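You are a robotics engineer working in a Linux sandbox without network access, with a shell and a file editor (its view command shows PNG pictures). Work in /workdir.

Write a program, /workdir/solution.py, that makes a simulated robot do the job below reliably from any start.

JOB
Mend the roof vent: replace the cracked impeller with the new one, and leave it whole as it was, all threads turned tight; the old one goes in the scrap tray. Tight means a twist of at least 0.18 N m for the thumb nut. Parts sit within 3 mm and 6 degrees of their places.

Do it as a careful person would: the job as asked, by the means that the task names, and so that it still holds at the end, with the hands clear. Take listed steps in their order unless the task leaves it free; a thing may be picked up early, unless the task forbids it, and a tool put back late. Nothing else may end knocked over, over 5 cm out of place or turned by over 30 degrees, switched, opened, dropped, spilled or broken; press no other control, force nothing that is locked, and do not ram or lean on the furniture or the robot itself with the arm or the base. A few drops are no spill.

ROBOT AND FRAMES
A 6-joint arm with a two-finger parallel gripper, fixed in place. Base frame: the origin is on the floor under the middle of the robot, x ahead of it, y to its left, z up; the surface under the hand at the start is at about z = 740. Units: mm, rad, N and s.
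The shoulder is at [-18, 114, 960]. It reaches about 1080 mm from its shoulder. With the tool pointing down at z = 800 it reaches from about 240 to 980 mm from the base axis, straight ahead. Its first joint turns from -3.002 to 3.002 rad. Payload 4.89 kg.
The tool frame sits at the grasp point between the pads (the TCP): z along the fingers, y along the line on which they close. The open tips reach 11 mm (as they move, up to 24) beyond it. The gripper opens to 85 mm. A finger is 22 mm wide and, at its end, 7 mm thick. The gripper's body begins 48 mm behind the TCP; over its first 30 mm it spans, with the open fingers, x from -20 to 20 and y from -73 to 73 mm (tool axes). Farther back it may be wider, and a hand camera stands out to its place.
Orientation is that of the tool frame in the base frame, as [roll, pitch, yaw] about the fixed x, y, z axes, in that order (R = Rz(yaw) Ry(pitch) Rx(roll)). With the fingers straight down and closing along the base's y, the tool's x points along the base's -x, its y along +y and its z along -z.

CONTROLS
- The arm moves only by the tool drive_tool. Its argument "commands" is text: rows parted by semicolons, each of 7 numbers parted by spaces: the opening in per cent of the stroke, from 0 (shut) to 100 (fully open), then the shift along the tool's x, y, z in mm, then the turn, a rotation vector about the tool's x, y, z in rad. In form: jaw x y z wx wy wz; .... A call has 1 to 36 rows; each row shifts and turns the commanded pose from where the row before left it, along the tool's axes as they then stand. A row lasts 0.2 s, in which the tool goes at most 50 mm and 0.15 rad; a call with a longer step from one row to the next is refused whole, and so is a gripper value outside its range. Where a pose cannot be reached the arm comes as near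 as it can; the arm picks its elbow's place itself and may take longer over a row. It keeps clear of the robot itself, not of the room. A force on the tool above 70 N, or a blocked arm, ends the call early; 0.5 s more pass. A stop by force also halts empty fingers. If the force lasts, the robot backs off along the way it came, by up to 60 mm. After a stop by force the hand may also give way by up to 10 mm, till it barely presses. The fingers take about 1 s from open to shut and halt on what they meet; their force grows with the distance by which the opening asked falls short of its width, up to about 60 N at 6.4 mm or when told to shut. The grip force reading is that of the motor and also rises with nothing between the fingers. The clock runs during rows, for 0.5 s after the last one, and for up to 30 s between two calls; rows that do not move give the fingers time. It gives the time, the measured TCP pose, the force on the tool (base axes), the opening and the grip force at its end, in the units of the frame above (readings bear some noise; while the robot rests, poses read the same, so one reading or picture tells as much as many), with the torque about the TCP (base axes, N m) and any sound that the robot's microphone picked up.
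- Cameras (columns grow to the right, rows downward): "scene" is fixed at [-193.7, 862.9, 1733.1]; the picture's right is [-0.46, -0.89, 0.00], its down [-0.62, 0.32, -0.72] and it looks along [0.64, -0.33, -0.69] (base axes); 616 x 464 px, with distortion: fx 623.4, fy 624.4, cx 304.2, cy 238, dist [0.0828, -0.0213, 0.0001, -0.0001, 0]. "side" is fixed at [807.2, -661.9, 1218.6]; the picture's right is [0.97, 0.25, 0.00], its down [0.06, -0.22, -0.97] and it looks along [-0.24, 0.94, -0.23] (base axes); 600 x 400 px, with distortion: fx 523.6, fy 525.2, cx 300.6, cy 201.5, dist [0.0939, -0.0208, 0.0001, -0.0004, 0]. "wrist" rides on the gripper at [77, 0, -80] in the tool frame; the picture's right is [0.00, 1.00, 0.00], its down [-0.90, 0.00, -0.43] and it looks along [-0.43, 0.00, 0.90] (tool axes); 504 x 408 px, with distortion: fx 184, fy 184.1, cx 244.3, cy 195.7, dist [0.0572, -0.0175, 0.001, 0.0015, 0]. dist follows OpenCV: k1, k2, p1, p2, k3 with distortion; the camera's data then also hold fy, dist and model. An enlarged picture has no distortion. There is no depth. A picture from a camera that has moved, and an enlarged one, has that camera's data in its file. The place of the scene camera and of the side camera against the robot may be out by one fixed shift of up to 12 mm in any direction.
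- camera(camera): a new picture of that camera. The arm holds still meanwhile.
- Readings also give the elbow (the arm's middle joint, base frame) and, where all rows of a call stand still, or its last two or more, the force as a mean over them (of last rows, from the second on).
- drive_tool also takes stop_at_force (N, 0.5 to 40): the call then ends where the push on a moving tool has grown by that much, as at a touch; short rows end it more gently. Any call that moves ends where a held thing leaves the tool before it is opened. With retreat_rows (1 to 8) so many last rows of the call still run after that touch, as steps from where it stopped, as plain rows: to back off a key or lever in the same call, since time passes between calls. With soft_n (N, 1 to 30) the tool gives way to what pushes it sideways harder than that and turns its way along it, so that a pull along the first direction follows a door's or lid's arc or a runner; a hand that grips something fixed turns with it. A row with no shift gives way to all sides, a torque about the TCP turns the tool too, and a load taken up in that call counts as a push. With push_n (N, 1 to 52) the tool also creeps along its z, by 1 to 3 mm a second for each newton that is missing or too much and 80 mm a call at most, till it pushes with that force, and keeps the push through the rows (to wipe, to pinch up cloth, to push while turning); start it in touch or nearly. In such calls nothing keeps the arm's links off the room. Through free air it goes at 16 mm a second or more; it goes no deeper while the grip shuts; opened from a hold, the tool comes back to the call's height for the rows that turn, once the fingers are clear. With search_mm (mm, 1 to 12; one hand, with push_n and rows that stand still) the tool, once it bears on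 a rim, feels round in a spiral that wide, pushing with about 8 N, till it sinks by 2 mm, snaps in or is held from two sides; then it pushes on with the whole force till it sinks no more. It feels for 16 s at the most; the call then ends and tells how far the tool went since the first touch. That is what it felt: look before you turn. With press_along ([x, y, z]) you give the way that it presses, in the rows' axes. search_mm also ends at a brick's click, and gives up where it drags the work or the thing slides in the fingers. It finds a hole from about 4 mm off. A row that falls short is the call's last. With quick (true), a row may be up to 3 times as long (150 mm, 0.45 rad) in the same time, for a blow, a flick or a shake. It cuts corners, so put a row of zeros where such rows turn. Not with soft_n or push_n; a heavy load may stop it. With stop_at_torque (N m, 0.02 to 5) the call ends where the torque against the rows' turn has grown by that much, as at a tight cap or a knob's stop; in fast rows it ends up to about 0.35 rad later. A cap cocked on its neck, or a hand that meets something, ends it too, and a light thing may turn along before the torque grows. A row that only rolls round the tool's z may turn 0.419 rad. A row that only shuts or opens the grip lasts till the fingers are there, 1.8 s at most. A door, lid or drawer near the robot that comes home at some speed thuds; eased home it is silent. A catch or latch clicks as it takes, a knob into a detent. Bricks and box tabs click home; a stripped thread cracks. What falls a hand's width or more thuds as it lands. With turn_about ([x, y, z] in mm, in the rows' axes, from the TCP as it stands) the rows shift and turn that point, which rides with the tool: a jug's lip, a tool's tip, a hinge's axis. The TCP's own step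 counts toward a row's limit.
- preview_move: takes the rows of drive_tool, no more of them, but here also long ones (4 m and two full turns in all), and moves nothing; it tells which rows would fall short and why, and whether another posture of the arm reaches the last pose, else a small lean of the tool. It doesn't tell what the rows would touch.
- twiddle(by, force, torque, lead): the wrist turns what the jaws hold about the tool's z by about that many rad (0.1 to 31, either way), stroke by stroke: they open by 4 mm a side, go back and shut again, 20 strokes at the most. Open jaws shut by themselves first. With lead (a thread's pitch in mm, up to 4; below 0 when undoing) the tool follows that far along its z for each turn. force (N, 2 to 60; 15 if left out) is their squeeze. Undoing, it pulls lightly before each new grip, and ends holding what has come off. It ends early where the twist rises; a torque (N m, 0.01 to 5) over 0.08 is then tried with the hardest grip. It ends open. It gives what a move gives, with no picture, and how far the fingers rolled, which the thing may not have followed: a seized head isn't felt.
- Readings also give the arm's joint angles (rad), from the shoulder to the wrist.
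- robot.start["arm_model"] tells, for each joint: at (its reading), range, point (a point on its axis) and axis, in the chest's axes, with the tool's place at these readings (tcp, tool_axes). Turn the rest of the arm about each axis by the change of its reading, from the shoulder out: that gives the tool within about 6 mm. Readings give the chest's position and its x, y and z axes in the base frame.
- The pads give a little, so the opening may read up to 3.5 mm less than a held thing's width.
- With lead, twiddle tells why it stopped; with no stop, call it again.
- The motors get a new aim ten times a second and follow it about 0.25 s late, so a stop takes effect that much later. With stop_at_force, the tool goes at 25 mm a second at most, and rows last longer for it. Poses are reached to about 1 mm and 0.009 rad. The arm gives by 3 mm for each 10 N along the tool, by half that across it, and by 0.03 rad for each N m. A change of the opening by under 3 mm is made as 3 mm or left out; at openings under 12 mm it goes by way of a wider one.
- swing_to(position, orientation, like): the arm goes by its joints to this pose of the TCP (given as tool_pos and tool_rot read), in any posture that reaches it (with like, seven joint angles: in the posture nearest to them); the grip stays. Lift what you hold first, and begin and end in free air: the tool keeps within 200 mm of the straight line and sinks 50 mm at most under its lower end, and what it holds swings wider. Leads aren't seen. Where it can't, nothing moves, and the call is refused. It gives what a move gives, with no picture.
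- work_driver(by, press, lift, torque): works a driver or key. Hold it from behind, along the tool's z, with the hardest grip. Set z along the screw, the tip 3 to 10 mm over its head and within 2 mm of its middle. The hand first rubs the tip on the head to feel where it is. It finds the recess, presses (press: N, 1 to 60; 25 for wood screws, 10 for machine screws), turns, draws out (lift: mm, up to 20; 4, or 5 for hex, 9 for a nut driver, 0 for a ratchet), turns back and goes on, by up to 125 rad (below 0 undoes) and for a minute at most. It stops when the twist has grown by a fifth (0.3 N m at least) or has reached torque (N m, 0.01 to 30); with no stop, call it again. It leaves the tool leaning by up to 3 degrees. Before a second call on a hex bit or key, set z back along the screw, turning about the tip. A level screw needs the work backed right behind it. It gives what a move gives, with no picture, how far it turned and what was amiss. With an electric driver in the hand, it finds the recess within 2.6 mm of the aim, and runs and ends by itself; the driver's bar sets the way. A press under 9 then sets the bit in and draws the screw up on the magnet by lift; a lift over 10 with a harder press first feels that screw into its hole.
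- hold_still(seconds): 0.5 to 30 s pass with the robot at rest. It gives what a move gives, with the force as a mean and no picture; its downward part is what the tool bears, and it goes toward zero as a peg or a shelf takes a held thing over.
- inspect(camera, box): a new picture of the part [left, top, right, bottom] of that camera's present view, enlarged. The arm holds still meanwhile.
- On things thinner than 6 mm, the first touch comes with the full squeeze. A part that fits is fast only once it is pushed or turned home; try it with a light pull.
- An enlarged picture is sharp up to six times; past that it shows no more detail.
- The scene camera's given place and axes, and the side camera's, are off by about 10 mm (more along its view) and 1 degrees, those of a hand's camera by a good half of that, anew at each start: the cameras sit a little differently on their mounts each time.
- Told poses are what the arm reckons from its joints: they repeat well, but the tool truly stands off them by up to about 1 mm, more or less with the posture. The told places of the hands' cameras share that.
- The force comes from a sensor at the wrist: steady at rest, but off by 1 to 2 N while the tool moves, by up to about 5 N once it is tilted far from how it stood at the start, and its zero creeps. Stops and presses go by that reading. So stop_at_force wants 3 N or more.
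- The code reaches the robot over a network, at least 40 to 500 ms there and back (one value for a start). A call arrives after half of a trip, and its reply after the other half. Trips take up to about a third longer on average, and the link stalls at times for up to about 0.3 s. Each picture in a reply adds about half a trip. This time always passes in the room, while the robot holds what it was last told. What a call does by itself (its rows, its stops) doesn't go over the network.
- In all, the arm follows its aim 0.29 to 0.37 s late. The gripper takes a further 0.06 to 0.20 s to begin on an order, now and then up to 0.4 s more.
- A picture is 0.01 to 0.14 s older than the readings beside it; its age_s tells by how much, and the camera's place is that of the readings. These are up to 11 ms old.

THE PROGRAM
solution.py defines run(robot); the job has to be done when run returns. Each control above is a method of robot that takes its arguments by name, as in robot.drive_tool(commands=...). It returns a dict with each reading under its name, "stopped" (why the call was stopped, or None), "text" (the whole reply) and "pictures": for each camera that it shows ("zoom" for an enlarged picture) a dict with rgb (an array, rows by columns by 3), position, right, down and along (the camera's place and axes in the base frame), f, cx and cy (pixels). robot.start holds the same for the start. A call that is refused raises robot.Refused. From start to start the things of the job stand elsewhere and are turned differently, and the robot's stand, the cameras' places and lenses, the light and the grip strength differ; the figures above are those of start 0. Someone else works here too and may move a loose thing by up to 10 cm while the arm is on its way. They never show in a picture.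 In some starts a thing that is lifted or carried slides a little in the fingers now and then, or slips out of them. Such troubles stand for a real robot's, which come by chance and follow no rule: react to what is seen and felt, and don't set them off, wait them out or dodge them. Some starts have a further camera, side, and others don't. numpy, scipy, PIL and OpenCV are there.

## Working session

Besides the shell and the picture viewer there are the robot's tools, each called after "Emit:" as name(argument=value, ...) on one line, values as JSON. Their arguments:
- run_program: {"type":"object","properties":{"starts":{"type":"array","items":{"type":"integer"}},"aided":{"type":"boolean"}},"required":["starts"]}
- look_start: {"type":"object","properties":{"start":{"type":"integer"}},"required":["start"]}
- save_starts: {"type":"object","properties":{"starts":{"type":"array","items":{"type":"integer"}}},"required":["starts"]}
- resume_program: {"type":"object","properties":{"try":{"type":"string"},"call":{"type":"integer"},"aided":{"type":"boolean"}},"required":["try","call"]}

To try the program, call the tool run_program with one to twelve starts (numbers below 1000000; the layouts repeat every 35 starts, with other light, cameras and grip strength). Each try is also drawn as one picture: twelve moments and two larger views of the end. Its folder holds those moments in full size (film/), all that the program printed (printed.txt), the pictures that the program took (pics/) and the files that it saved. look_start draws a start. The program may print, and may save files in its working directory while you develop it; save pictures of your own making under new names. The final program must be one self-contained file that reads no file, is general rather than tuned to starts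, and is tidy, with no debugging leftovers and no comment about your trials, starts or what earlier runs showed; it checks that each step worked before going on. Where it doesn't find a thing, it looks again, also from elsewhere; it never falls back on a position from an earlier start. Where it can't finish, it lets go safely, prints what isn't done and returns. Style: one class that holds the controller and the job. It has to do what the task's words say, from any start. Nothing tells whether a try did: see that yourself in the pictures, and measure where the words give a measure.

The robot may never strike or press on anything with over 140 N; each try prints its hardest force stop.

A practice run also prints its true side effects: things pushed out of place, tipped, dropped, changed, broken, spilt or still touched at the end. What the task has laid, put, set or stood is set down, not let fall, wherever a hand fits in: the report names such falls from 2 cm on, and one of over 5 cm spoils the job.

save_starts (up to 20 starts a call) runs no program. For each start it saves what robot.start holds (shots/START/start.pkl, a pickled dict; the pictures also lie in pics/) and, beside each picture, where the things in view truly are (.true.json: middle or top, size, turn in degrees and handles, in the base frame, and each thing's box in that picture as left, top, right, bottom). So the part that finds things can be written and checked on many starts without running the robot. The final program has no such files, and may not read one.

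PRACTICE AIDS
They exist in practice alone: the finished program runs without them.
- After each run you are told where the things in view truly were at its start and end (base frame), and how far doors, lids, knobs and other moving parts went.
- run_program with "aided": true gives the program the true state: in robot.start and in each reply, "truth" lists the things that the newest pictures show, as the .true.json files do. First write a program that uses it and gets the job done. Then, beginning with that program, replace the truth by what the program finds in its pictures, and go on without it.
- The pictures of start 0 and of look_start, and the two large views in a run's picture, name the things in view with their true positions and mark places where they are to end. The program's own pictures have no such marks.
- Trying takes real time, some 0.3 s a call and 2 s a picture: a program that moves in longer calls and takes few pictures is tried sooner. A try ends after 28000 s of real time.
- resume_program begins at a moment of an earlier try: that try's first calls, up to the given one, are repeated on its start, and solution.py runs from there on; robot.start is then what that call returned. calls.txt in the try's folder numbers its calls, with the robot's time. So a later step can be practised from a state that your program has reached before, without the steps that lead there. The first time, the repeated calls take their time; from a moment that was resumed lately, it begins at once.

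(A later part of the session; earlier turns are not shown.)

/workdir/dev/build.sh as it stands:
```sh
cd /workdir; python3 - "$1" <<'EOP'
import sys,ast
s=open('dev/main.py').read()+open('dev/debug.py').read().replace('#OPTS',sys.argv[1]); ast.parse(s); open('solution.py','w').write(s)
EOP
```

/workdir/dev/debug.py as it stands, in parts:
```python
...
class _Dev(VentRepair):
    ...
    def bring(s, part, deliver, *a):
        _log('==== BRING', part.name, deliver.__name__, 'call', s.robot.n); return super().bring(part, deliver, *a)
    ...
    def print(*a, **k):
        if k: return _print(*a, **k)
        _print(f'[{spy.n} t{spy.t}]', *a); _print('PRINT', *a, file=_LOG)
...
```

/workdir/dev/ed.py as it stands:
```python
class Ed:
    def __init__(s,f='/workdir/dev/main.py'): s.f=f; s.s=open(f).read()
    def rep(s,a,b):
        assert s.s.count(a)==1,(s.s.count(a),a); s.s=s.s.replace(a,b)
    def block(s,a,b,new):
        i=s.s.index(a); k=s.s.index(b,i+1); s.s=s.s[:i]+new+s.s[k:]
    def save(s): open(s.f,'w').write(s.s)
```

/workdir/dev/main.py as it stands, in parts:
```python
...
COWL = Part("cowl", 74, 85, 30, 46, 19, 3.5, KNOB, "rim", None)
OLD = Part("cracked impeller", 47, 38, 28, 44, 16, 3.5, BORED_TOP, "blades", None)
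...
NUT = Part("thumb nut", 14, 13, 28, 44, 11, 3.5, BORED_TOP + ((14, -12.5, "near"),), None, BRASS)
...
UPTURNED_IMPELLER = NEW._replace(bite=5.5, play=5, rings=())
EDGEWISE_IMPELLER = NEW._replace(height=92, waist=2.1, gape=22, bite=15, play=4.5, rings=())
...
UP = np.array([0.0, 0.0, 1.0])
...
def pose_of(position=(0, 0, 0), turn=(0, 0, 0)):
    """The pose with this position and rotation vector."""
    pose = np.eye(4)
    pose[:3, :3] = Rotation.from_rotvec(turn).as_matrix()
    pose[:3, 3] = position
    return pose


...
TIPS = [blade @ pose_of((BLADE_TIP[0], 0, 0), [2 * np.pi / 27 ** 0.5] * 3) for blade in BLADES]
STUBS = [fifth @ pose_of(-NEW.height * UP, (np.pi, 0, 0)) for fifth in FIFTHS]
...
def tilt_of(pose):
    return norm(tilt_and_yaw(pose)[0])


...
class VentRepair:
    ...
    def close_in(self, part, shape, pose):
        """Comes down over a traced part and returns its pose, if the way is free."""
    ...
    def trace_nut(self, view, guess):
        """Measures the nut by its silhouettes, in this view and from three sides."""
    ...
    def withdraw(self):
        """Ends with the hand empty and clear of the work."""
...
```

Emit:
run_program(starts=[289,293,294,295,296,297], aided=true)

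```text
start 289: the program ran to its end; ended at 783 s after 313 calls; force stops 0; side effects: none; picture: runs/064_start289/film.png
truly, at the start (base frame, mm): new impeller middle [538.0, 690.0, 759.0], turned 29.0 degrees; vent cowl middle [704.0, 612.0, 831.0], turned -45.0 degrees; cracked impeller middle [705.0, 611.0, 795.0], turned -45.0 degrees; scrap top [831.0, 470.0, 744.0], turned -45.0 degrees
truly, at the end (base frame, mm): new impeller middle [527.0, 695.0, 759.0], turned 56.0 degrees; thumb nut middle [521.0, 571.0, 747.0], turned -33.0 degrees; vent cowl middle [539.0, 425.0, 782.0], turned -40.0 degrees; cracked impeller middle [830.0, 470.0, 763.0], turned -115.0 degrees; scrap top [832.0, 471.0, 744.0], turned -45.0 degrees; scrap tray middle [832.0, 471.0, 755.0], turned -45.0 degrees; lock collar middle [945.0, 365.0, 748.0], turned -45.0 degrees; lock collar middle [898.0, 318.0, 748.0], turned -45.0 degrees; lock collar middle [991.0, 412.0, 748.0], turned -45.0 degrees; lock collar middle [1038.0, 458.0, 748.0], turned -45.0 degrees; yellow valve middle [996.0, 303.0, 779.0], turned -45.0 degrees; red valve middle [957.0, 264.0, 779.0], turned -45.0 degrees; blue valve middle [1034.0, 341.0, 779.0], turned -45.0 degrees; valve holder middle [1018.0, 325.0, 751.0], turned -45.0 degrees; green valve middle [1072.0, 379.0, 779.0], turned -45.0 degrees; leaflet middle [929.0, 779.0, 873.0], turned -51.0 degrees
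[313 t782.4] cra o | r152/z23/139 Bo | r178/z19/0 o | r31/z68/25 o | r131/z19/180 Fo DONE

start 293: the program ran to its end; ended at 1033 s after 407 calls; force stops 0; side effects: none; picture: runs/064_start293/film.png
truly, at the start (base frame, mm): new impeller middle [406.0, 784.0, 759.0], turned 25.0 degrees; vent cowl middle [527.0, 647.0, 831.0], turned -45.0 degrees; cracked impeller middle [528.0, 646.0, 795.0], turned -45.0 degrees; scrap top [654.0, 506.0, 744.0], turned -45.0 degrees
truly, at the end (base frame, mm): new impeller middle [527.0, 646.0, 795.0], turned -42.0 degrees; thumb nut middle [378.0, 567.0, 747.0], turned -36.0 degrees; vent cowl middle [420.0, 411.0, 782.0], turned -86.0 degrees; cracked impeller middle [655.0, 503.0, 763.0], turned -59.0 degrees; scrap top [654.0, 506.0, 744.0], turned -45.0 degrees; scrap tray middle [654.0, 506.0, 755.0], turned -45.0 degrees; leaflet middle [751.0, 853.0, 873.0], turned -45.0 degrees; lock collar middle [768.0, 401.0, 748.0], turned -45.0 degrees; lock collar middle [814.0, 447.0, 748.0], turned -45.0 degrees; lock collar middle [721.0, 354.0, 748.0], turned -45.0 degrees; lock collar middle [861.0, 494.0, 748.0], turned -45.0 degrees; yellow valve middle [819.0, 338.0, 779.0], turned -45.0 degrees; blue valve middle [857.0, 377.0, 779.0], turned -45.0 degrees; red valve middle [781.0, 300.0, 779.0], turned -45.0 degrees; valve holder middle [841.0, 361.0, 751.0], turned -45.0 degrees; green valve middle [895.0, 415.0, 779.0], turned -45.0 degrees
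[407 t1033.1] new w | r19/z67/39 w | r134/z24/145 F[new impeller slipped out of the finge]Fw | r24/z60/98 Bw | r137/z23/139 B[fingers met something on their way to]Fw DONE

start 294: the program ran to its end; ended at 732 s after 321 calls; force stops 0; side effects: none; picture: runs/064_start294/film.png
truly, at the start (base frame, mm): new impeller middle [543.0, 784.0, 759.0], turned -122.0 degrees; vent cowl middle [633.0, 612.0, 831.0], turned -45.0 degrees; cracked impeller middle [634.0, 611.0, 795.0], turned -45.0 degrees; scrap top [760.0, 471.0, 744.0], turned -45.0 degrees
truly, at the end (base frame, mm): new impeller middle [634.0, 611.0, 795.0], turned -45.0 degrees; thumb nut middle [472.0, 742.0, 747.0], turned -35.0 degrees; vent cowl middle [468.0, 427.0, 782.0], turned -83.0 degrees; cracked impeller middle [763.0, 468.0, 763.0], turned -58.0 degrees; scrap top [760.0, 471.0, 744.0], turned -45.0 degrees; scrap tray middle [760.0, 471.0, 755.0], turned -45.0 degrees; leaflet middle [865.0, 748.0, 873.0], turned -47.0 degrees; lock collar middle [874.0, 365.0, 748.0], turned -45.0 degrees; lock collar middle [920.0, 412.0, 748.0], turned -45.0 degrees; lock collar middle [827.0, 319.0, 748.0], turned -45.0 degrees; lock collar middle [967.0, 459.0, 748.0], turned -45.0 degrees; yellow valve middle [925.0, 303.0, 779.0], turned -45.0 degrees; blue valve middle [963.0, 341.0, 779.0], turned -45.0 degrees; red valve middle [887.0, 265.0, 779.0], turned -45.0 degrees; valve holder middle [947.0, 326.0, 751.0], turned -45.0 degrees; green valve middle [1001.0, 379.0, 779.0], turned -45.0 degrees
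[321 t731.8] new w | r202/z20/0 w | r239/z20/180 Fw | r116/z26/13 w | r121/z23/9 w DONE

start 295: the program ran to its end; ended at 1028 s after 364 calls; force stops 0; side effects: none; picture: runs/064_start295/film.png
truly, at the start (base frame, mm): new impeller middle [462.0, 672.0, 759.0], turned 97.0 degrees; vent cowl middle [668.0, 647.0, 831.0], turned -45.0 degrees; cracked impeller middle [669.0, 646.0, 795.0], turned -45.0 degrees; scrap top [795.0, 506.0, 744.0], turned -45.0 degrees
truly, at the end (base frame, mm): new impeller middle [462.0, 672.0, 759.0], turned 97.0 degrees; thumb nut middle [685.0, 394.0, 747.0], turned -55.0 degrees; vent cowl middle [537.0, 456.0, 782.0], turned -44.0 degrees; cracked impeller middle [797.0, 508.0, 763.0], turned 41.0 degrees; scrap top [796.0, 506.0, 744.0], turned -45.0 degrees; scrap tray middle [796.0, 506.0, 755.0], turned -45.0 degrees; lock collar middle [909.0, 400.0, 748.0], turned -45.0 degrees; lock collar middle [863.0, 354.0, 748.0], turned -45.0 degrees; lock collar middle [956.0, 447.0, 748.0], turned -45.0 degrees; lock collar middle [1003.0, 494.0, 748.0], turned -45.0 degrees; yellow valve middle [960.0, 338.0, 779.0], turned -45.0 degrees; blue valve middle [998.0, 376.0, 779.0], turned -45.0 degrees; red valve middle [922.0, 300.0, 779.0], turned -45.0 degrees; valve holder middle [983.0, 361.0, 751.0], turned -45.0 degrees; green valve middle [1037.0, 414.0, 779.0], turned -45.0 degrees; leaflet middle [930.0, 783.0, 873.0], turned -40.0 degrees
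[364 t1026.8] cra o | r24/z60/96 Bo | r27/z61/67 B[cracked impeller did not meet the ben]Bo | r227/z30/24 B[fingers missed the cracked impeller]o | r31/z64/91 Bo DONE

start 296: the program ran to its end; ended at 716 s after 306 calls; force stops 0; side effects: none; picture: runs/064_start296/film.png
truly, at the start (base frame, mm): new impeller middle [386.0, 663.0, 759.0], turned 98.0 degrees; vent cowl middle [598.0, 647.0, 831.0], turned -45.0 degrees; cracked impeller middle [598.0, 646.0, 795.0], turned -45.0 degrees; scrap top [725.0, 506.0, 744.0], turned -45.0 degrees
truly, at the end (base frame, mm): new impeller middle [598.0, 648.0, 795.0], turned 99.0 degrees; thumb nut middle [446.0, 769.0, 747.0], turned -25.0 degrees; vent cowl middle [443.0, 458.0, 782.0], turned -1.0 degrees; cracked impeller middle [726.0, 502.0, 763.0], turned -54.0 degrees; scrap top [725.0, 506.0, 744.0], turned -45.0 degrees; scrap tray middle [725.0, 506.0, 755.0], turned -45.0 degrees; leaflet middle [819.0, 843.0, 873.0], turned -39.0 degrees; lock collar middle [885.0, 447.0, 748.0], turned -45.0 degrees; lock collar middle [792.0, 354.0, 748.0], turned -45.0 degrees; lock collar middle [932.0, 494.0, 748.0], turned -45.0 degrees; yellow valve middle [890.0, 338.0, 779.0], turned -45.0 degrees; blue valve middle [928.0, 376.0, 779.0], turned -45.0 degrees; red valve middle [851.0, 300.0, 779.0], turned -45.0 degrees; valve holder middle [912.0, 361.0, 751.0], turned -45.0 degrees
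[306 t715.4] new w | r134/z22/9 w | r2/z55/0 w | r148/z23/139 Bw | r45/z77/33 w DONE

start 297: the program ran to its end; ended at 1242 s after 399 calls; force stops 0; side effects: none; picture: runs/064_start297/film.png
truly, at the start (base frame, mm): new impeller middle [286.0, 524.0, 759.0], turned 40.0 degrees; vent cowl middle [527.0, 576.0, 831.0], turned -45.0 degrees; cracked impeller middle [528.0, 575.0, 795.0], turned -45.0 degrees; scrap top [654.0, 435.0, 744.0], turned -45.0 degrees
truly, at the end (base frame, mm): new impeller middle [286.0, 524.0, 759.0], turned 40.0 degrees; thumb nut middle [395.0, 655.0, 747.0], turned -25.0 degrees; vent cowl middle [427.0, 361.0, 782.0], turned -45.0 degrees; cracked impeller middle [528.0, 548.0, 799.0], turned -28.0 degrees; scrap top [654.0, 435.0, 744.0], turned -45.0 degrees; leaflet middle [695.0, 759.0, 873.0], turned -52.0 degrees; scrap tray middle [654.0, 435.0, 755.0], turned -45.0 degrees; lock collar middle [768.0, 330.0, 748.0], turned -45.0 degrees; lock collar middle [815.0, 376.0, 748.0], turned -45.0 degrees; lock collar middle [721.0, 283.0, 748.0], turned -45.0 degrees; lock collar middle [861.0, 423.0, 748.0], turned -45.0 degrees
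[399 t1242.1] cra o | r27/z59/66 B[fingers missed the cracked impeller]B[fingers missed the cracked impeller]B[fingers missed the cracked impeller]B[fingers missed the cracked impeller]B[fingers missed the cracked impeller]B[fingers missed the cracked impeller]B[fingers missed the cracked impeller]B[fingers missed the cracked impel FAILED the cracked impeller did not get to its place
```

```bash
cd /workdir; ls runs/064_start297 | head -20; grep -n -E "DROPPED|TAKE|RECOG|PRINT|close_on|grasp" runs/064_start297/log.txt | cut -c1-230 | tail -90
```

```text
calls.txt
film
film.png
log.txt
m001.pkl
m002.pkl
m003.pkl
m004.pkl
m005.pkl
m006.pkl
m007.pkl
m008.pkl
m009.pkl
m010.pkl
m011.pkl
m012.pkl
m013.pkl
m014.pkl
m015.pkl
m016.pkl
328:PRINT Taking the cracked impeller again
329:  TAKE cracked impeller TIP [522.24 576.21 837.39] tilt 25.2 yaw -154.5
330:264 t722.1 take/grasp/move [516.3, 598.7, 886.3] [-2.705, -0.072, -2.716] F [1.5, -0.3, 0.9] Tz -0.1 w 22.4
331:265 t726.0 take/grasp/feel [521.2, 580.7, 846.4] [-2.705, -0.072, -2.716] F [1.3, 0.1, 0.9] Tz -0.09 w 22.4
332:266 t731.7 grasp/close_on/jaws [520.4, 583.4, 844.7] [-2.716, -0.073, -2.712] F [0.7, 10.3, -4.0] Tz 0.01 w 8.8
333:267 t733.5 grasp/close_on/jaws [520.4, 583.5, 844.7] [-2.717, -0.073, -2.71] F [1.1, 0.0, 0.5] Tz -0.08 w 22.4
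334:PRINT Setback: the fingers missed the cracked impeller
339:  RECOG q 0.74 mid [  0.17 -27.83  60.  ] tilt 65
342:  RECOG q 0.62 mid [ -1.34 -25.24  67.8 ] tilt 68
345:  RECOG q 0.79 mid [  0.35 -27.97  60.31] tilt 66
348:  RECOG q 0.76 mid [  0.05 -27.72  60.32] tilt 66
352:PRINT Taking the cracked impeller again
353:  TAKE cracked impeller TIP [522.36 575.89 837.56] tilt 25.3 yaw -155.1
354:281 t782.3 take/grasp/move [516.3, 598.3, 886.5] [-2.707, -0.073, -2.722] F [1.3, -0.7, 0.7] Tz -0.08 w 22.4
355:282 t786.2 take/grasp/feel [521.7, 579.9, 845.9] [-2.707, -0.073, -2.722] F [1.0, -0.1, 0.8] Tz -0.07 w 22.4
356:283 t791.9 grasp/close_on/jaws [520.4, 583.1, 844.5] [-2.718, -0.077, -2.72] F [-1.4, 9.9, -3.7] Tz 0.02 w 9.2
357:284 t793.7 grasp/close_on/jaws [520.4, 583.2, 844.5] [-2.719, -0.077, -2.717] F [1.0, -0.2, 1.4] Tz -0.08 w 22.4
358:PRINT Setback: the fingers missed the cracked impeller
363:  RECOG q 0.79 mid [  0.02 -27.95  60.38] tilt 65
366:  RECOG None
369:  RECOG q 0.76 mid [  0.18 -27.64  60.05] tilt 66
372:  RECOG q 0.77 mid [  0.07 -27.71  60.26] tilt 66
376:PRINT Taking the cracked impeller again
377:  TAKE cracked impeller TIP [523.09 575.88 837.83] tilt 24.6 yaw -155.0
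378:298 t850.5 take/grasp/move [518.2, 597.9, 887.4] [-2.726, -0.096, -2.721] F [1.4, 0.3, 0.5] Tz -0.09 w 22.4
379:299 t854.4 take/grasp/feel [522.1, 580.1, 846.3] [-2.726, -0.096, -2.721] F [0.4, -0.1, 1.4] Tz -0.04 w 22.4
380:300 t860.1 grasp/close_on/jaws [520.8, 583.3, 844.7] [-2.737, -0.098, -2.718] F [-1.8, 10.0, -3.3] Tz 0.02 w 8.8
381:301 t861.7 grasp/close_on/jaws [520.7, 583.4, 844.8] [-2.737, -0.099, -2.718] F [0.6, 0.4, 0.8] Tz -0.05 w 22.4
382:PRINT Setback: the fingers missed the cracked impeller
387:  RECOG q 0.75 mid [  0.09 -28.41  59.9 ] tilt 65
390:  RECOG q 0.58 mid [  0.67 -27.67  63.76] tilt 65
393:  RECOG q 0.80 mid [  0.05 -28.17  60.48] tilt 65
396:  RECOG q 0.74 mid [ -0.24 -27.87  59.97] tilt 66
400:PRINT Taking the cracked impeller again
401:  TAKE cracked impeller TIP [522.16 575.85 837.63] tilt 25.5 yaw -155.4
402:315 t917.4 take/grasp/move [516.0, 597.9, 886.3] [-2.703, -0.077, -2.726] F [1.2, -0.3, 1.4] Tz -0.08 w 22.4
403:316 t921.1 take/grasp/feel [521.2, 579.7, 845.6] [-2.703, -0.077, -2.726] F [1.1, 0.7, 1.5] Tz -0.11 w 22.4
404:317 t926.8 grasp/close_on/jaws [519.6, 582.7, 843.9] [-2.716, -0.078, -2.723] F [-2.0, 8.9, -4.0] Tz 0.01 w 9.2
405:318 t928.4 grasp/close_on/jaws [519.5, 582.7, 843.9] [-2.718, -0.078, -2.723] F [0.8, -1.0, 1.1] Tz -0.04 w 21.8
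406:PRINT Setback: the fingers missed the cracked impeller
411:  RECOG q 0.71 mid [ -0.09 -28.09  60.09] tilt 65
414:  RECOG q 0.60 mid [  0.15 -27.62  64.2 ] tilt 65
417:  RECOG q 0.79 mid [  0.01 -28.04  60.37] tilt 65
420:  RECOG q 0.78 mid [ -0.24 -27.69  60.25] tilt 66
424:PRINT Taking the cracked impeller again
425:  TAKE cracked impeller TIP [522.26 576.01 837.51] tilt 25.6 yaw -155.6
426:332 t983.3 take/grasp/move [516.5, 599.0, 885.7] [-2.702, -0.08, -2.733] F [1.3, -0.2, 1.7] Tz -0.09 w 21.8
427:333 t987.0 take/grasp/feel [522.0, 579.7, 845.2] [-2.7, -0.08, -2.733] F [1.0, 0.5, 0.9] Tz -0.07 w 21.8
428:334 t992.7 grasp/close_on/jaws [520.1, 583.1, 843.6] [-2.712, -0.077, -2.728] F [-0.9, 10.3, -4.5] Tz -0.01 w 9.5
429:335 t994.4 grasp/close_on/jaws [520.1, 583.2, 843.6] [-2.714, -0.078, -2.728] F [1.1, -0.1, 1.2] Tz -0.09 w 21.8
430:PRINT Setback: the fingers missed the cracked impeller
435:  RECOG q 0.72 mid [ -0.17 -28.18  60.05] tilt 65
438:  RECOG q 0.59 mid [ -0.02 -27.73  63.15] tilt 65
441:  RECOG q 0.78 mid [ -0.21 -27.98  60.41] tilt 65
444:  RECOG q 0.75 mid [ -0.18 -28.07  60.35] tilt 66
448:PRINT Taking the cracked impeller again
449:  TAKE cracked impeller TIP [522.22 576.14 837.52] tilt 25.6 yaw -156.0
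450:349 t1050.1 take/grasp/move [517.3, 598.0, 885.7] [-2.7, -0.075, -2.744] F [0.5, -0.1, 0.6] Tz -0.04 w 21.8
451:350 t1053.8 take/grasp/feel [521.9, 579.0, 845.7] [-2.7, -0.075, -2.744] F [1.7, -0.1, 1.6] Tz -0.11 w 21.8
452:351 t1059.5 grasp/close_on/jaws [520.0, 583.0, 843.8] [-2.714, -0.077, -2.737] F [-1.4, 12.1, -4.4] Tz 0.08 w 9.2
453:352 t1061.3 grasp/close_on/jaws [519.9, 583.1, 843.8] [-2.716, -0.077, -2.735] F [1.2, -0.5, 1.6] Tz -0.07 w 21.8
454:PRINT Setback: the fingers missed the cracked impeller
459:  RECOG q 0.73 mid [ -0.43 -28.13  60.36] tilt 65
462:  RECOG q 0.59 mid [  0.02 -27.87  63.39] tilt 65
465:  RECOG q 0.81 mid [ -0.43 -28.1   60.54] tilt 65
468:  RECOG q 0.74 mid [ -0.36 -28.    60.23] tilt 66
472:PRINT Taking the cracked impeller again
473:  TAKE cracked impeller TIP [522.19 576.1  837.61] tilt 25.7 yaw -156.4
474:366 t1109.2 take/grasp/move [517.1, 598.5, 885.4] [-2.697, -0.079, -2.743] F [1.1, -0.2, 1.5] Tz -0.08 w 21.8
475:367 t1112.9 take/grasp/feel [521.7, 579.9, 845.2] [-2.697, -0.079, -2.743] F [1.3, -0.1, 1.5] Tz -0.1 w 21.8
476:368 t1118.6 grasp/close_on/jaws [520.1, 583.3, 843.7] [-2.709, -0.079, -2.741] F [-0.8, 10.0, -4.4] Tz 0.09 w 9.5
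477:369 t1120.4 grasp/close_on/jaws [520.1, 583.4, 843.7] [-2.71, -0.08, -2.738] F [1.1, -0.3, 1.3] Tz -0.08 w 22.1
478:PRINT Setback: the fingers missed the cracked impeller
483:  RECOG q 0.74 mid [ -0.2  -28.17  60.07] tilt 65
486:  RECOG q 0.59 mid [  0.23 -27.87  63.35] tilt 65
489:  RECOG q 0.80 mid [ -0.17 -27.92  60.31] tilt 65
492:  RECOG q 0.75 mid [ -0.55 -27.61  60.22] tilt 66
496:PRINT Taking the cracked impeller again
497:  TAKE cracked impeller TIP [522.47 576.24 837.41] tilt 25.6 yaw -156.4
498:383 t1176.8 take/grasp/move [517.4, 598.1, 885.9] [-2.699, -0.076, -2.746] F [0.4, -0.3, 0.5] Tz -0.02 w 22.1
499:384 t1180.6 take/grasp/feel [521.7, 579.2, 845.5] [-2.699, -0.076, -2.746] F [1.6, 0.6, 0.7] Tz -0.12 w 22.1
500:385 t1186.3 grasp/close_on/jaws [520.1, 583.0, 843.6] [-2.712, -0.078, -2.74] F [-1.6, 11.4, -4.9] Tz 0.05 w 9.5
501:386 t1188.0 grasp/close_on/jaws [520.0, 583.0, 843.6] [-2.714, -0.08, -2.738] F [1.2, -0.3, 0.4] Tz -0.09 w 21.8
502:PRINT Setback: the fingers missed the cracked impeller
507:  RECOG q 0.71 mid [ -0.23 -28.36  60.25] tilt 65
510:  RECOG q 0.58 mid [  0.12 -27.86  63.26] tilt 65
513:  RECOG q 0.79 mid [ -0.02 -27.83  59.94] tilt 65
516:  RECOG q 0.71 mid [ -0.52 -27.76  59.92] tilt 66
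520:PRINT Taking the cracked impeller again
521:PRINT cra o | r27/z59/66 B[fingers missed the cracked impeller]B[fingers missed the cracked impeller]B[fingers missed the cracked impeller]B[fingers missed the cracked impeller]B[fingers missed the cracked impeller]B[fingers m
```

View /workdir/runs/064_start297/film.png

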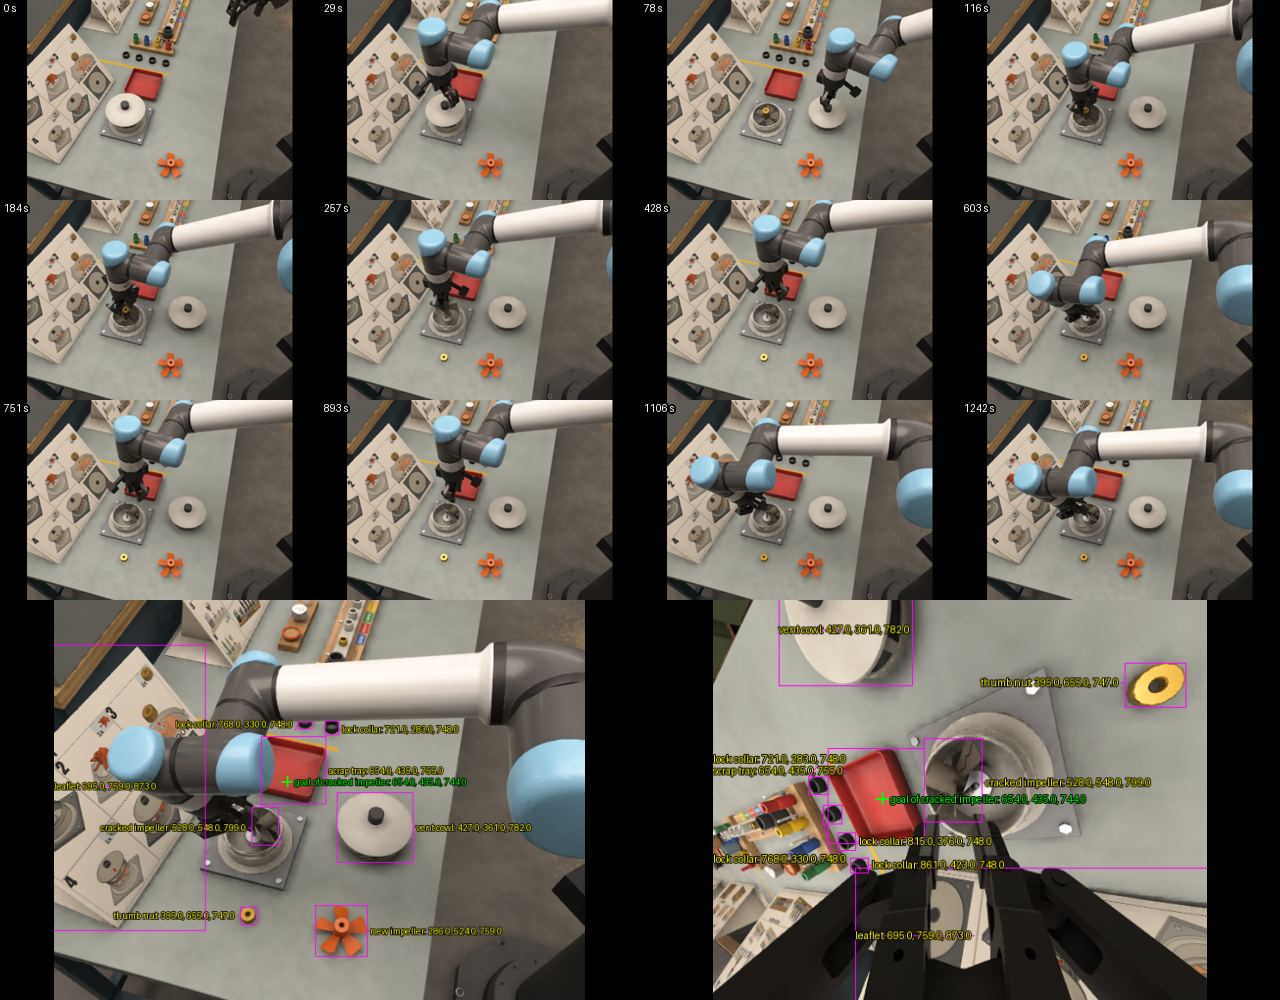

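```bash
cd /workdir/dev; python3 - <<'E'
from ed import Ed
e=Ed()
e.block('''        holds = [(part, fit.pose), (EDGEWISE''','''    def trace_nut(''','''        tip = min(fit.pose @ TIPS, key=tilt_of)
        holds = [(part, fit.pose), (EDGEWISE_IMPELLER, tip),
                 (UPTURNED_IMPELLER, fit.pose @ STUBS[0]),
                 (EDGEWISE_IMPELLER, tip @ pose_of(EDGEWISE_IMPELLER.bite / 2 * UP))]
        holds = [hold for hold in holds if tilt_of(hold[1]) < 0.97] or holds
        shape, pose = holds[self.holds_tried % len(holds)]
        self.holds_tried += 1
        return self.close_in(part, shape, pose)

''')
e.rep('''"""Measures an impeller in the best of three views and picks a hold that is not too flat."""''','''"""Measures an impeller in the best of three views and picks its next steep hold."""''')
e.rep('''        self.holds_tried = []  # the shapes chosen for a tumbled impeller since the last grip''','''        self.holds_tried = 0  # on a tumbled impeller, since the last grip''')
e.rep('''        self.holds_tried = []
''','''        self.holds_tried = 0
''')
e.save()
E
awk 'length>100' main.py; grep -n "holds_tried" main.py debug.py; sh build.sh "EXP='righted'; MAXDROP=4"
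```

```text
main.py:233:        self.holds_tried = 0  # on a tumbled impeller, since the last grip
main.py:874:        shape, pose = holds[self.holds_tried % len(holds)]
main.py:875:        self.holds_tried += 1
main.py:1212:        self.holds_tried = 0
```

Emit:
run_program(starts=[297,298,299,300,301,302], aided=true)

```text
start 297: the program ran to its end; ended at 927 s after 344 calls; force stops 0; side effects: none; picture: runs/065_start297/film.png
truly, at the start (base frame, mm): new impeller middle [286.0, 524.0, 759.0], turned 40.0 degrees; vent cowl middle [527.0, 576.0, 831.0], turned -45.0 degrees; cracked impeller middle [528.0, 575.0, 795.0], turned -45.0 degrees; scrap top [654.0, 435.0, 744.0], turned -45.0 degrees
truly, at the end (base frame, mm): new impeller middle [279.0, 521.0, 759.0], turned -5.0 degrees; thumb nut middle [391.0, 651.0, 747.0], turned -25.0 degrees; vent cowl middle [424.0, 352.0, 782.0], turned -37.0 degrees; cracked impeller middle [654.0, 435.0, 763.0], turned -135.0 degrees; scrap top [654.0, 435.0, 744.0], turned -45.0 degrees; scrap tray middle [654.0, 435.0, 755.0], turned -45.0 degrees; lock collar middle [768.0, 330.0, 748.0], turned -45.0 degrees; lock collar middle [721.0, 283.0, 748.0], turned -45.0 degrees; lock collar middle [815.0, 376.0, 748.0], turned -45.0 degrees; lock collar middle [861.0, 423.0, 748.0], turned -45.0 degrees; yellow valve middle [819.0, 267.0, 779.0], turned -45.0 degrees; red valve middle [781.0, 229.0, 779.0], turned -45.0 degrees; blue valve middle [857.0, 305.0, 779.0], turned -45.0 degrees; valve holder middle [841.0, 290.0, 751.0], turned -45.0 degrees; leaflet middle [695.0, 759.0, 873.0], turned -52.0 degrees; bowl seal middle [1039.0, 219.0, 773.0], turned -45.0 degrees
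[344 t925.5] cra o | r2/z55/0 o | r185/z19/0 o | r186/z19/0 o | r153/z23/139 B[fingers met something on their way to]Fo DONE

start 298: the program ran to its end; ended at 1159 s after 390 calls; force stops 0; side effects: none; picture: runs/065_start298/film.png
truly, at the start (base frame, mm): new impeller middle [503.0, 812.0, 759.0], turned 122.0 degrees; vent cowl middle [598.0, 647.0, 831.0], turned -45.0 degrees; cracked impeller middle [598.0, 646.0, 795.0], turned -45.0 degrees; scrap top [725.0, 506.0, 744.0], turned -45.0 degrees
truly, at the end (base frame, mm): new impeller middle [503.0, 812.0, 759.0], turned 122.0 degrees; vent cowl middle [502.0, 427.0, 782.0], turned -44.0 degrees; cracked impeller middle [727.0, 507.0, 763.0], turned -77.0 degrees; scrap top [725.0, 505.0, 744.0], turned -44.0 degrees; scrap tray middle [725.0, 505.0, 755.0], turned -44.0 degrees; lock collar middle [839.0, 400.0, 748.0], turned -45.0 degrees; lock collar middle [792.0, 354.0, 748.0], turned -45.0 degrees; lock collar middle [885.0, 447.0, 748.0], turned -45.0 degrees; lock collar middle [932.0, 494.0, 748.0], turned -45.0 degrees; yellow valve middle [890.0, 338.0, 779.0], turned -45.0 degrees; blue valve middle [928.0, 376.0, 779.0], turned -45.0 degrees; red valve middle [851.0, 300.0, 779.0], turned -45.0 degrees; valve holder middle [912.0, 361.0, 751.0], turned -45.0 degrees; green valve middle [966.0, 414.0, 779.0], turned -45.0 degrees; leaflet middle [762.0, 857.0, 873.0], turned -40.0 degrees; bowl seal middle [1110.0, 290.0, 773.0], turned -45.0 degrees
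[390 t1157.6] cra o | r27/z64/70 Bo | r128/z26/15 o | r222/z22/139 Bo | r138/z24/139 B[fingers missed the cracked impeller]F[fingers met something on their way to]Bo DONE

start 299: the program ran to its end; ended at 1056 s after 402 calls; force stops 0; side effects: none; picture: runs/065_start299/film.png
truly, at the start (base frame, mm): new impeller middle [431.0, 769.0, 759.0], turned -136.0 degrees; vent cowl middle [527.0, 576.0, 831.0], turned -45.0 degrees; cracked impeller middle [528.0, 575.0, 795.0], turned -45.0 degrees; scrap top [654.0, 435.0, 744.0], turned -45.0 degrees
truly, at the end (base frame, mm): new impeller middle [528.0, 577.0, 795.0], turned 27.0 degrees; thumb nut middle [383.0, 664.0, 747.0], turned -26.0 degrees; vent cowl middle [375.0, 405.0, 782.0], turned -45.0 degrees; cracked impeller middle [656.0, 432.0, 763.0], turned -60.0 degrees; scrap top [654.0, 435.0, 744.0], turned -45.0 degrees; scrap tray middle [654.0, 435.0, 755.0], turned -45.0 degrees; leaflet middle [756.0, 678.0, 873.0], turned -52.0 degrees; lock collar middle [768.0, 330.0, 748.0], turned -45.0 degrees; lock collar middle [815.0, 376.0, 748.0], turned -45.0 degrees; lock collar middle [721.0, 283.0, 748.0], turned -45.0 degrees; lock collar middle [861.0, 423.0, 748.0], turned -45.0 degrees; yellow valve middle [819.0, 267.0, 779.0], turned -45.0 degrees; blue valve middle [857.0, 305.0, 779.0], turned -45.0 degrees; red valve middle [781.0, 229.0, 779.0], turned -45.0 degrees; valve holder middle [841.0, 290.0, 751.0], turned -45.0 degrees; green valve middle [895.0, 344.0, 779.0], turned -45.0 degrees
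[402 t1055.7] new w | r24/z61/94 Bw | r183/z19/0 w | r18/z59/118 Bw | r39/z61/149 w[new impeller did not go onto the vent]Fw DONE

start 300: the program ran to its end; ended at 795 s after 334 calls; force stops 0; side effects: none; picture: runs/065_start300/film.png
truly, at the start (base frame, mm): new impeller middle [436.0, 768.0, 759.0], turned -18.0 degrees; vent cowl middle [598.0, 647.0, 831.0], turned -45.0 degrees; cracked impeller middle [598.0, 646.0, 795.0], turned -45.0 degrees; scrap top [725.0, 506.0, 744.0], turned -45.0 degrees
truly, at the end (base frame, mm): new impeller middle [596.0, 647.0, 795.0], turned 172.0 degrees; thumb nut middle [427.0, 595.0, 747.0], turned -37.0 degrees; vent cowl middle [470.0, 454.0, 782.0], turned -45.0 degrees; cracked impeller middle [727.0, 502.0, 763.0], turned -58.0 degrees; scrap top [725.0, 506.0, 744.0], turned -45.0 degrees; scrap tray middle [725.0, 506.0, 755.0], turned -45.0 degrees; leaflet middle [787.0, 857.0, 873.0], turned -36.0 degrees; lock collar middle [839.0, 400.0, 748.0], turned -45.0 degrees; lock collar middle [885.0, 447.0, 748.0], turned -45.0 degrees; lock collar middle [792.0, 354.0, 748.0], turned -45.0 degrees; lock collar middle [932.0, 494.0, 748.0], turned -45.0 degrees; yellow valve middle [890.0, 338.0, 779.0], turned -45.0 degrees; blue valve middle [928.0, 376.0, 779.0], turned -45.0 degrees; red valve middle [851.0, 300.0, 779.0], turned -45.0 degrees; valve holder middle [912.0, 361.0, 751.0], turned -45.0 degrees; green valve middle [966.0, 414.0, 779.0], turned -45.0 degrees
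[334 t794.5] new w | r18/z60/118 Bw | r33/z67/25 w | r110/z24/9 w | r31/z59/96 Bw DONE

start 301: the program ran to its end; ended at 759 s after 322 calls; force stops 0; side effects: none; picture: runs/065_start301/film.png
truly, at the start (base frame, mm): new impeller middle [544.0, 712.0, 759.0], turned -81.0 degrees; vent cowl middle [633.0, 541.0, 831.0], turned -45.0 degrees; cracked impeller middle [634.0, 540.0, 795.0], turned -45.0 degrees; scrap top [760.0, 400.0, 744.0], turned -45.0 degrees
truly, at the end (base frame, mm): new impeller middle [632.0, 539.0, 795.0], turned -117.0 degrees; thumb nut middle [477.0, 613.0, 747.0], turned -29.0 degrees; vent cowl middle [512.0, 326.0, 782.0], turned -86.0 degrees; cracked impeller middle [763.0, 396.0, 763.0], turned -58.0 degrees; scrap top [760.0, 400.0, 744.0], turned -45.0 degrees; scrap tray middle [760.0, 400.0, 755.0], turned -45.0 degrees; leaflet middle [854.0, 733.0, 873.0], turned -51.0 degrees; lock collar middle [874.0, 294.0, 748.0], turned -45.0 degrees; lock collar middle [921.0, 341.0, 748.0], turned -45.0 degrees; lock collar middle [827.0, 247.0, 748.0], turned -45.0 degrees; lock collar middle [967.0, 387.0, 748.0], turned -45.0 degrees; yellow valve middle [925.0, 232.0, 779.0], turned -45.0 degrees; blue valve middle [963.0, 270.0, 779.0], turned -45.0 degrees; red valve middle [887.0, 194.0, 779.0], turned -45.0 degrees; valve holder middle [948.0, 255.0, 751.0], turned -45.0 degrees; green valve middle [1001.0, 308.0, 779.0], turned -45.0 degrees
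[322 t758.6] new w | r31/z67/34 w | r134/z18/0 w | r25/z58/98 Bw | r113/z23/9 w DONE

start 302: the program ran to its end; ended at 1174 s after 416 calls; force stops 0; side effects: none; picture: runs/065_start302/film.png
truly, at the start (base frame, mm): new impeller middle [385.0, 648.0, 759.0], turned 76.0 degrees; vent cowl middle [598.0, 576.0, 831.0], turned -45.0 degrees; cracked impeller middle [598.0, 575.0, 795.0], turned -45.0 degrees; scrap top [725.0, 435.0, 744.0], turned -45.0 degrees
truly, at the end (base frame, mm): new impeller middle [385.0, 648.0, 759.0], turned 76.0 degrees; thumb nut middle [419.0, 533.0, 747.0], turned -33.0 degrees; vent cowl middle [460.0, 386.0, 782.0], turned -45.0 degrees; cracked impeller middle [729.0, 434.0, 763.0], turned -44.0 degrees; scrap top [726.0, 434.0, 744.0], turned -45.0 degrees; scrap tray middle [726.0, 434.0, 755.0], turned -45.0 degrees; lock collar middle [839.0, 330.0, 748.0], turned -45.0 degrees; lock collar middle [792.0, 283.0, 748.0], turned -45.0 degrees; lock collar middle [885.0, 376.0, 748.0], turned -45.0 degrees; lock collar middle [932.0, 423.0, 748.0], turned -45.0 degrees; yellow valve middle [890.0, 267.0, 779.0], turned -45.0 degrees; blue valve middle [928.0, 305.0, 779.0], turned -45.0 degrees; red valve middle [851.0, 229.0, 779.0], turned -45.0 degrees; valve holder middle [912.0, 290.0, 751.0], turned -45.0 degrees; green valve middle [966.0, 344.0, 779.0], turned -45.0 degrees; leaflet middle [852.0, 730.0, 873.0], turned -37.0 degrees
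[416 t1172.6] cra o | r107/z26/13 o | r185/z20/180 F[cracked impeller slipped out of the f]Fo | r91/z35/131 Bo | r32/z62/74 Bo DONE
```

```bash
cd /workdir; grep -n -E "ADJUST|DROPPED|GAINS" runs/064_start297/log.txt; grep -n -A12 "DROPPED" runs/064_start297/log.txt | cut -c1-200; tail -2 runs/064_start297/log.txt | cut -c1-100; grep -n "TRUTH" runs/064_start297/log.txt | rev | cut -c1-60 | rev; sed -n 170,200p runs/064_start297/calls.txt | cut -c1-110
```

```text
17:  GAINS [1.   1.02 1.02]
18:  ADJUST [526.65 576.22 873.48] [-2.41  2.24  7.55] [-0.18  0.32  0.71]
23:  ADJUST [526.67 576.23 872.9 ] [-2.41  1.88  8.05] [-0.21  0.32  0.71]
164:==== DROPPED o | r27/z59/66
164:==== DROPPED o | r27/z59/66
165-==== BRING cracked impeller sabotage call 146
166-147 t265.8 let_go/rise/move [488.5, 529.3, 939.9] [-3.142, -0.003, -2.445] F [0.5, 0.1, 0.2] Tz -0.01 w 41.5
167-148 t267.7 stand_back/travel/move [432.3, 458.9, 1020.2] [3.14, 0.0, -2.475] F [0.3, -0.5, -0.2] Tz -0.01 w 41.5
168-  TRAY True [650.67 440.23 739.9 ] tilt 0.0 yaw 48.7 [654.0, 435.0, 744.0]
169-150 t269.6 bring/find/jaws [432.4, 459.0, 1020.1] [3.14, -0.002, -2.473] F [0.6, -0.4, 0.1] Tz -0.01 w 44.9
170-151 t271.3 scout/travel/move [468.0, 477.3, 939.7] [3.138, 0.003, -2.493] F [0.2, -0.6, 0.2] Tz 0.0 w 44.9
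171-  MATCH#21 152 cracked impeller wrist held=False guess [515.63 514.02 813.9 ] -> None cpu 2.8 TRUE [529.0, 549.0] 866.0 tilt 66 yaw -24.0
172-  RECOG q 0.84 mid [  0.98 -27.68  60.83] tilt 66
173-153 t284.5 circle/travel/move [527.6, 531.0, 910.1] [-3.14, -0.002, 1.799] F [-0.5, -0.4, 0.1] Tz 0.0 w 44.9
174-  MATCH#22 154 cracked impeller wrist held=False guess [527.49 531.19 808.46] -> None cpu 3.2 TRUE [529.0, 549.0] 866.0 tilt 66 yaw -24.0
175-  RECOG q 0.66 mid [  1.41 -26.94  61.29] tilt 68
176-155 t298.6 circle/travel/move [527.4, 531.0, 910.1] [3.142, -0.002, -2.48] F [0.0, 0.1, 1.0] Tz 0.01 w 44.9
PRINT cra o | r27/z59/66 B[fingers missed the cracked impeller]B[fingers missed the cracked impeller
TRUTH {'name': 'leaflet', 'centre': [695.0, 759.0, 873.0], 'size': [420.0, 193.0, 265.0], 'yaw': -52
170 358.8 s drive_tool
171 358.9 s inspect
172 371.9 s drive_tool
173 372.0 s inspect
174 379.5 s drive_tool
175 379.6 s inspect
176 389.3 s drive_tool
177 395.2 s drive_tool
178 396.9 s drive_tool
179 398.2 s drive_tool
180 402.2 s drive_tool
181 407.9 s drive_tool
182 409.8 s drive_tool
183 411.1 s drive_tool
184 412.4 s drive_tool
185 415.0 s drive_tool
186 415.1 s inspect
187 428.0 s drive_tool
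188 428.1 s inspect
189 436.3 s drive_tool
190 436.4 s inspect
191 444.5 s drive_tool
192 444.6 s inspect
193 455.1 s drive_tool
194 461.0 s drive_tool
195 462.7 s drive_tool
196 464.0 s drive_tool
197 467.9 s drive_tool
198 473.6 s drive_tool
199 475.4 s drive_tool
200 476.7 s drive_toolbash: rev: command not found
bash: rev: command not found
```

```bash
cd /workdir; cat >> dev/debug.py <<'E'

def resumed_old(j, spy):
    j.vent = np.array(VENT); j.bench = VENT[2]; j.mount = pose_of(MOUNT[0], np.radians(MOUNT[1])); j.blade_yaw = 0.5; j.opening = j.width / .85
    j.where = {COWL: pose_of((*AT[0], j.bench + 85)), NUT: pose_of((*AT[1], j.bench + 13)), OLD: pose_of((*AT[2], j.bench + 74))}; j.fallen.add(OLD)
    j.bring(OLD, j.scrap, j.scrapped); print('scrapped', ''.join(j.story)); j.withdraw()
E
sh dev/build.sh "EXP='resumed_old'; VENT=[526.67,576.23,739.9]; MOUNT=([-2.41,1.88,8.05],[-0.21,0.32,0.71]); AT=[(427,361),(395,655),(516,514)]"
```

```text
(no output)
```

Emit:
resume_program(try="064_start297", call=148, aided=true)

```text
start 297: the program ran to its end; ended at 466 s after 75 calls; force stops 0; side effects: none; picture: runs/066_start297/film.png
truly, at the start (base frame, mm): new impeller middle [286.0, 524.0, 759.0], turned 40.0 degrees; vent cowl middle [527.0, 576.0, 831.0], turned -45.0 degrees; cracked impeller middle [528.0, 575.0, 795.0], turned -45.0 degrees; scrap top [654.0, 435.0, 744.0], turned -45.0 degrees
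truly, at the end (base frame, mm): new impeller middle [286.0, 524.0, 759.0], turned 40.0 degrees; thumb nut middle [395.0, 655.0, 747.0], turned -25.0 degrees; vent cowl middle [427.0, 361.0, 782.0], turned -45.0 degrees; cracked impeller middle [655.0, 434.0, 763.0], turned -41.0 degrees; scrap top [654.0, 435.0, 744.0], turned -45.0 degrees; scrap tray middle [654.0, 435.0, 755.0], turned -45.0 degrees; lock collar middle [721.0, 283.0, 748.0], turned -45.0 degrees; leaflet middle [695.0, 759.0, 873.0], turned -52.0 degrees
[19 t337.7] Setback: the fingers missed the cracked impeller
[32 t382.1] Taking the cracked impeller again
[56 t435.1] Taking the cracked impeller again
[71 t460.6] scrapped BBo
```

```bash
cd /workdir; cp dev/main.py dev/main_v16.py; sh dev/build.sh "EXP='upright'; MAXDROP=2"
```

```text
(no output)
```

Emit:
run_program(starts=[303,304,305,306,307], aided=true)

```text
start 303: the program ran to its end; ended at 342 s after 162 calls; force stops 0; side effects: none; picture: runs/067_start303/film.png
truly, at the start (base frame, mm): new impeller middle [432.0, 525.0, 759.0], turned 85.0 degrees; vent cowl middle [598.0, 647.0, 831.0], turned -45.0 degrees; cracked impeller middle [598.0, 646.0, 795.0], turned -45.0 degrees; scrap top [725.0, 506.0, 744.0], turned -45.0 degrees
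truly, at the end (base frame, mm): new impeller middle [432.0, 525.0, 759.0], turned 85.0 degrees; thumb nut middle [598.0, 647.0, 821.0], turned -45.0 degrees; vent cowl middle [559.0, 388.0, 782.0], turned -32.0 degrees; cracked impeller middle [598.0, 646.0, 795.0], turned -45.0 degrees; scrap top [738.0, 498.0, 744.0], turned -40.0 degrees; scrap tray middle [738.0, 498.0, 755.0], turned -40.0 degrees; lock collar middle [792.0, 354.0, 748.0], turned -45.0 degrees; leaflet middle [813.0, 790.0, 873.0], turned -39.0 degrees
[42 t75.7] FLUNG r340/149
[107 t221.3]     True C 0
[121 t244.0] FLUNG r240/149
[160 t336.6]     True C 0

start 304: the program ran to its end; ended at 741 s after 339 calls; force stops 0; side effects: none; picture: runs/067_start304/film.png
truly, at the start (base frame, mm): new impeller middle [570.0, 699.0, 759.0], turned 153.0 degrees; vent cowl middle [703.0, 541.0, 831.0], turned -45.0 degrees; cracked impeller middle [704.0, 540.0, 795.0], turned -45.0 degrees; scrap top [831.0, 400.0, 744.0], turned -45.0 degrees
truly, at the end (base frame, mm): new impeller middle [570.0, 699.0, 759.0], turned 153.0 degrees; thumb nut middle [703.0, 541.0, 821.0], turned -45.0 degrees; vent cowl middle [615.0, 301.0, 782.0], turned 153.0 degrees; cracked impeller middle [704.0, 540.0, 795.0], turned -45.0 degrees; scrap top [831.0, 400.0, 744.0], turned -45.0 degrees; scrap tray middle [831.0, 400.0, 755.0], turned -45.0 degrees
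[40 t72.4] FLUNG r257/180
[191 t417.7]     True C[the arm was stopped: stopped in row 6: th][the cowl slipped out of the fingers]C[the arm was stopped: stopped in row 7: th][the cowl slipped out of the fingers]C 0
[218 t461.4] FLUNG r278/180
[337 t735.8]     True C[the arm was stopped: stopped in row 5: th][the cowl slipped out of the fingers]C[the arm was stopped: stopped in row 5: th][the cowl slipped out of the fingers]C 0

start 305: the program ran to its end; ended at 371 s after 185 calls; force stops 0; side effects: none; picture: runs/067_start305/film.png
truly, at the start (base frame, mm): new impeller middle [469.0, 824.0, 759.0], turned -63.0 degrees; vent cowl middle [598.0, 647.0, 831.0], turned -45.0 degrees; cracked impeller middle [598.0, 646.0, 795.0], turned -45.0 degrees; scrap top [725.0, 506.0, 744.0], turned -45.0 degrees
truly, at the end (base frame, mm): new impeller middle [469.0, 824.0, 759.0], turned -63.0 degrees; thumb nut middle [598.0, 647.0, 821.0], turned -45.0 degrees; vent cowl middle [527.0, 431.0, 782.0], turned 155.0 degrees; cracked impeller middle [598.0, 646.0, 795.0], turned -45.0 degrees; scrap top [725.0, 506.0, 744.0], turned -45.0 degrees; scrap tray middle [725.0, 506.0, 755.0], turned -45.0 degrees; lock collar middle [792.0, 354.0, 748.0], turned -45.0 degrees; leaflet middle [791.0, 819.0, 873.0], turned -29.0 degrees
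[40 t74.3] FLUNG r350/180
[111 t224.3]     True C 0
[125 t246.8] FLUNG r52/33
[148 t282.7] FLUNG r193/149
[183 t366.5]     True C 0

start 306: the program ran to its end; ended at 532 s after 249 calls; force stops 0; side effects: none; picture: runs/067_start306/film.png
truly, at the start (base frame, mm): new impeller middle [526.0, 637.0, 759.0], turned 75.0 degrees; vent cowl middle [668.0, 506.0, 831.0], turned -45.0 degrees; cracked impeller middle [669.0, 505.0, 795.0], turned -45.0 degrees; scrap top [795.0, 364.0, 744.0], turned -45.0 degrees
truly, at the end (base frame, mm): new impeller middle [526.0, 637.0, 759.0], turned 75.0 degrees; thumb nut middle [668.0, 506.0, 821.0], turned -45.0 degrees; vent cowl middle [534.0, 320.0, 782.0], turned 111.0 degrees; cracked impeller middle [669.0, 505.0, 795.0], turned -45.0 degrees; scrap top [795.0, 364.0, 744.0], turned -45.0 degrees; scrap tray middle [795.0, 364.0, 755.0], turned -45.0 degrees; leaflet middle [813.0, 719.0, 873.0], turned -30.0 degrees
[40 t71.1] FLUNG r224/149
[161 t350.8]     True C[the cowl slipped out of the fingers]C[the cowl slipped out of the fingers]C[the cowl slipped out of the fingers]C 0
[175 t372.6] FLUNG r281/180
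[247 t527.9]     True C 0

start 307: the program ran to its end; ended at 263 s after 151 calls; force stops 0; side effects: none; picture: runs/067_start307/film.png
truly, at the start (base frame, mm): new impeller middle [521.0, 760.0, 759.0], turned 81.0 degrees; vent cowl middle [668.0, 647.0, 831.0], turned -45.0 degrees; cracked impeller middle [669.0, 646.0, 795.0], turned -45.0 degrees; scrap top [795.0, 506.0, 744.0], turned -45.0 degrees
truly, at the end (base frame, mm): new impeller middle [521.0, 760.0, 759.0], turned 81.0 degrees; thumb nut middle [668.0, 647.0, 821.0], turned -45.0 degrees; vent cowl middle [553.0, 487.0, 783.0], turned -38.0 degrees; cracked impeller middle [669.0, 646.0, 795.0], turned -45.0 degrees; scrap top [795.0, 506.0, 744.0], turned -45.0 degrees; scrap tray middle [795.0, 506.0, 755.0], turned -45.0 degrees; leaflet middle [853.0, 808.0, 873.0], turned -37.0 degrees; lock collar middle [863.0, 354.0, 748.0], turned -45.0 degrees
[41 t74.3] FLUNG r207/149
[149 t246.0]     False the cowl is nowhere to be seen 149
```

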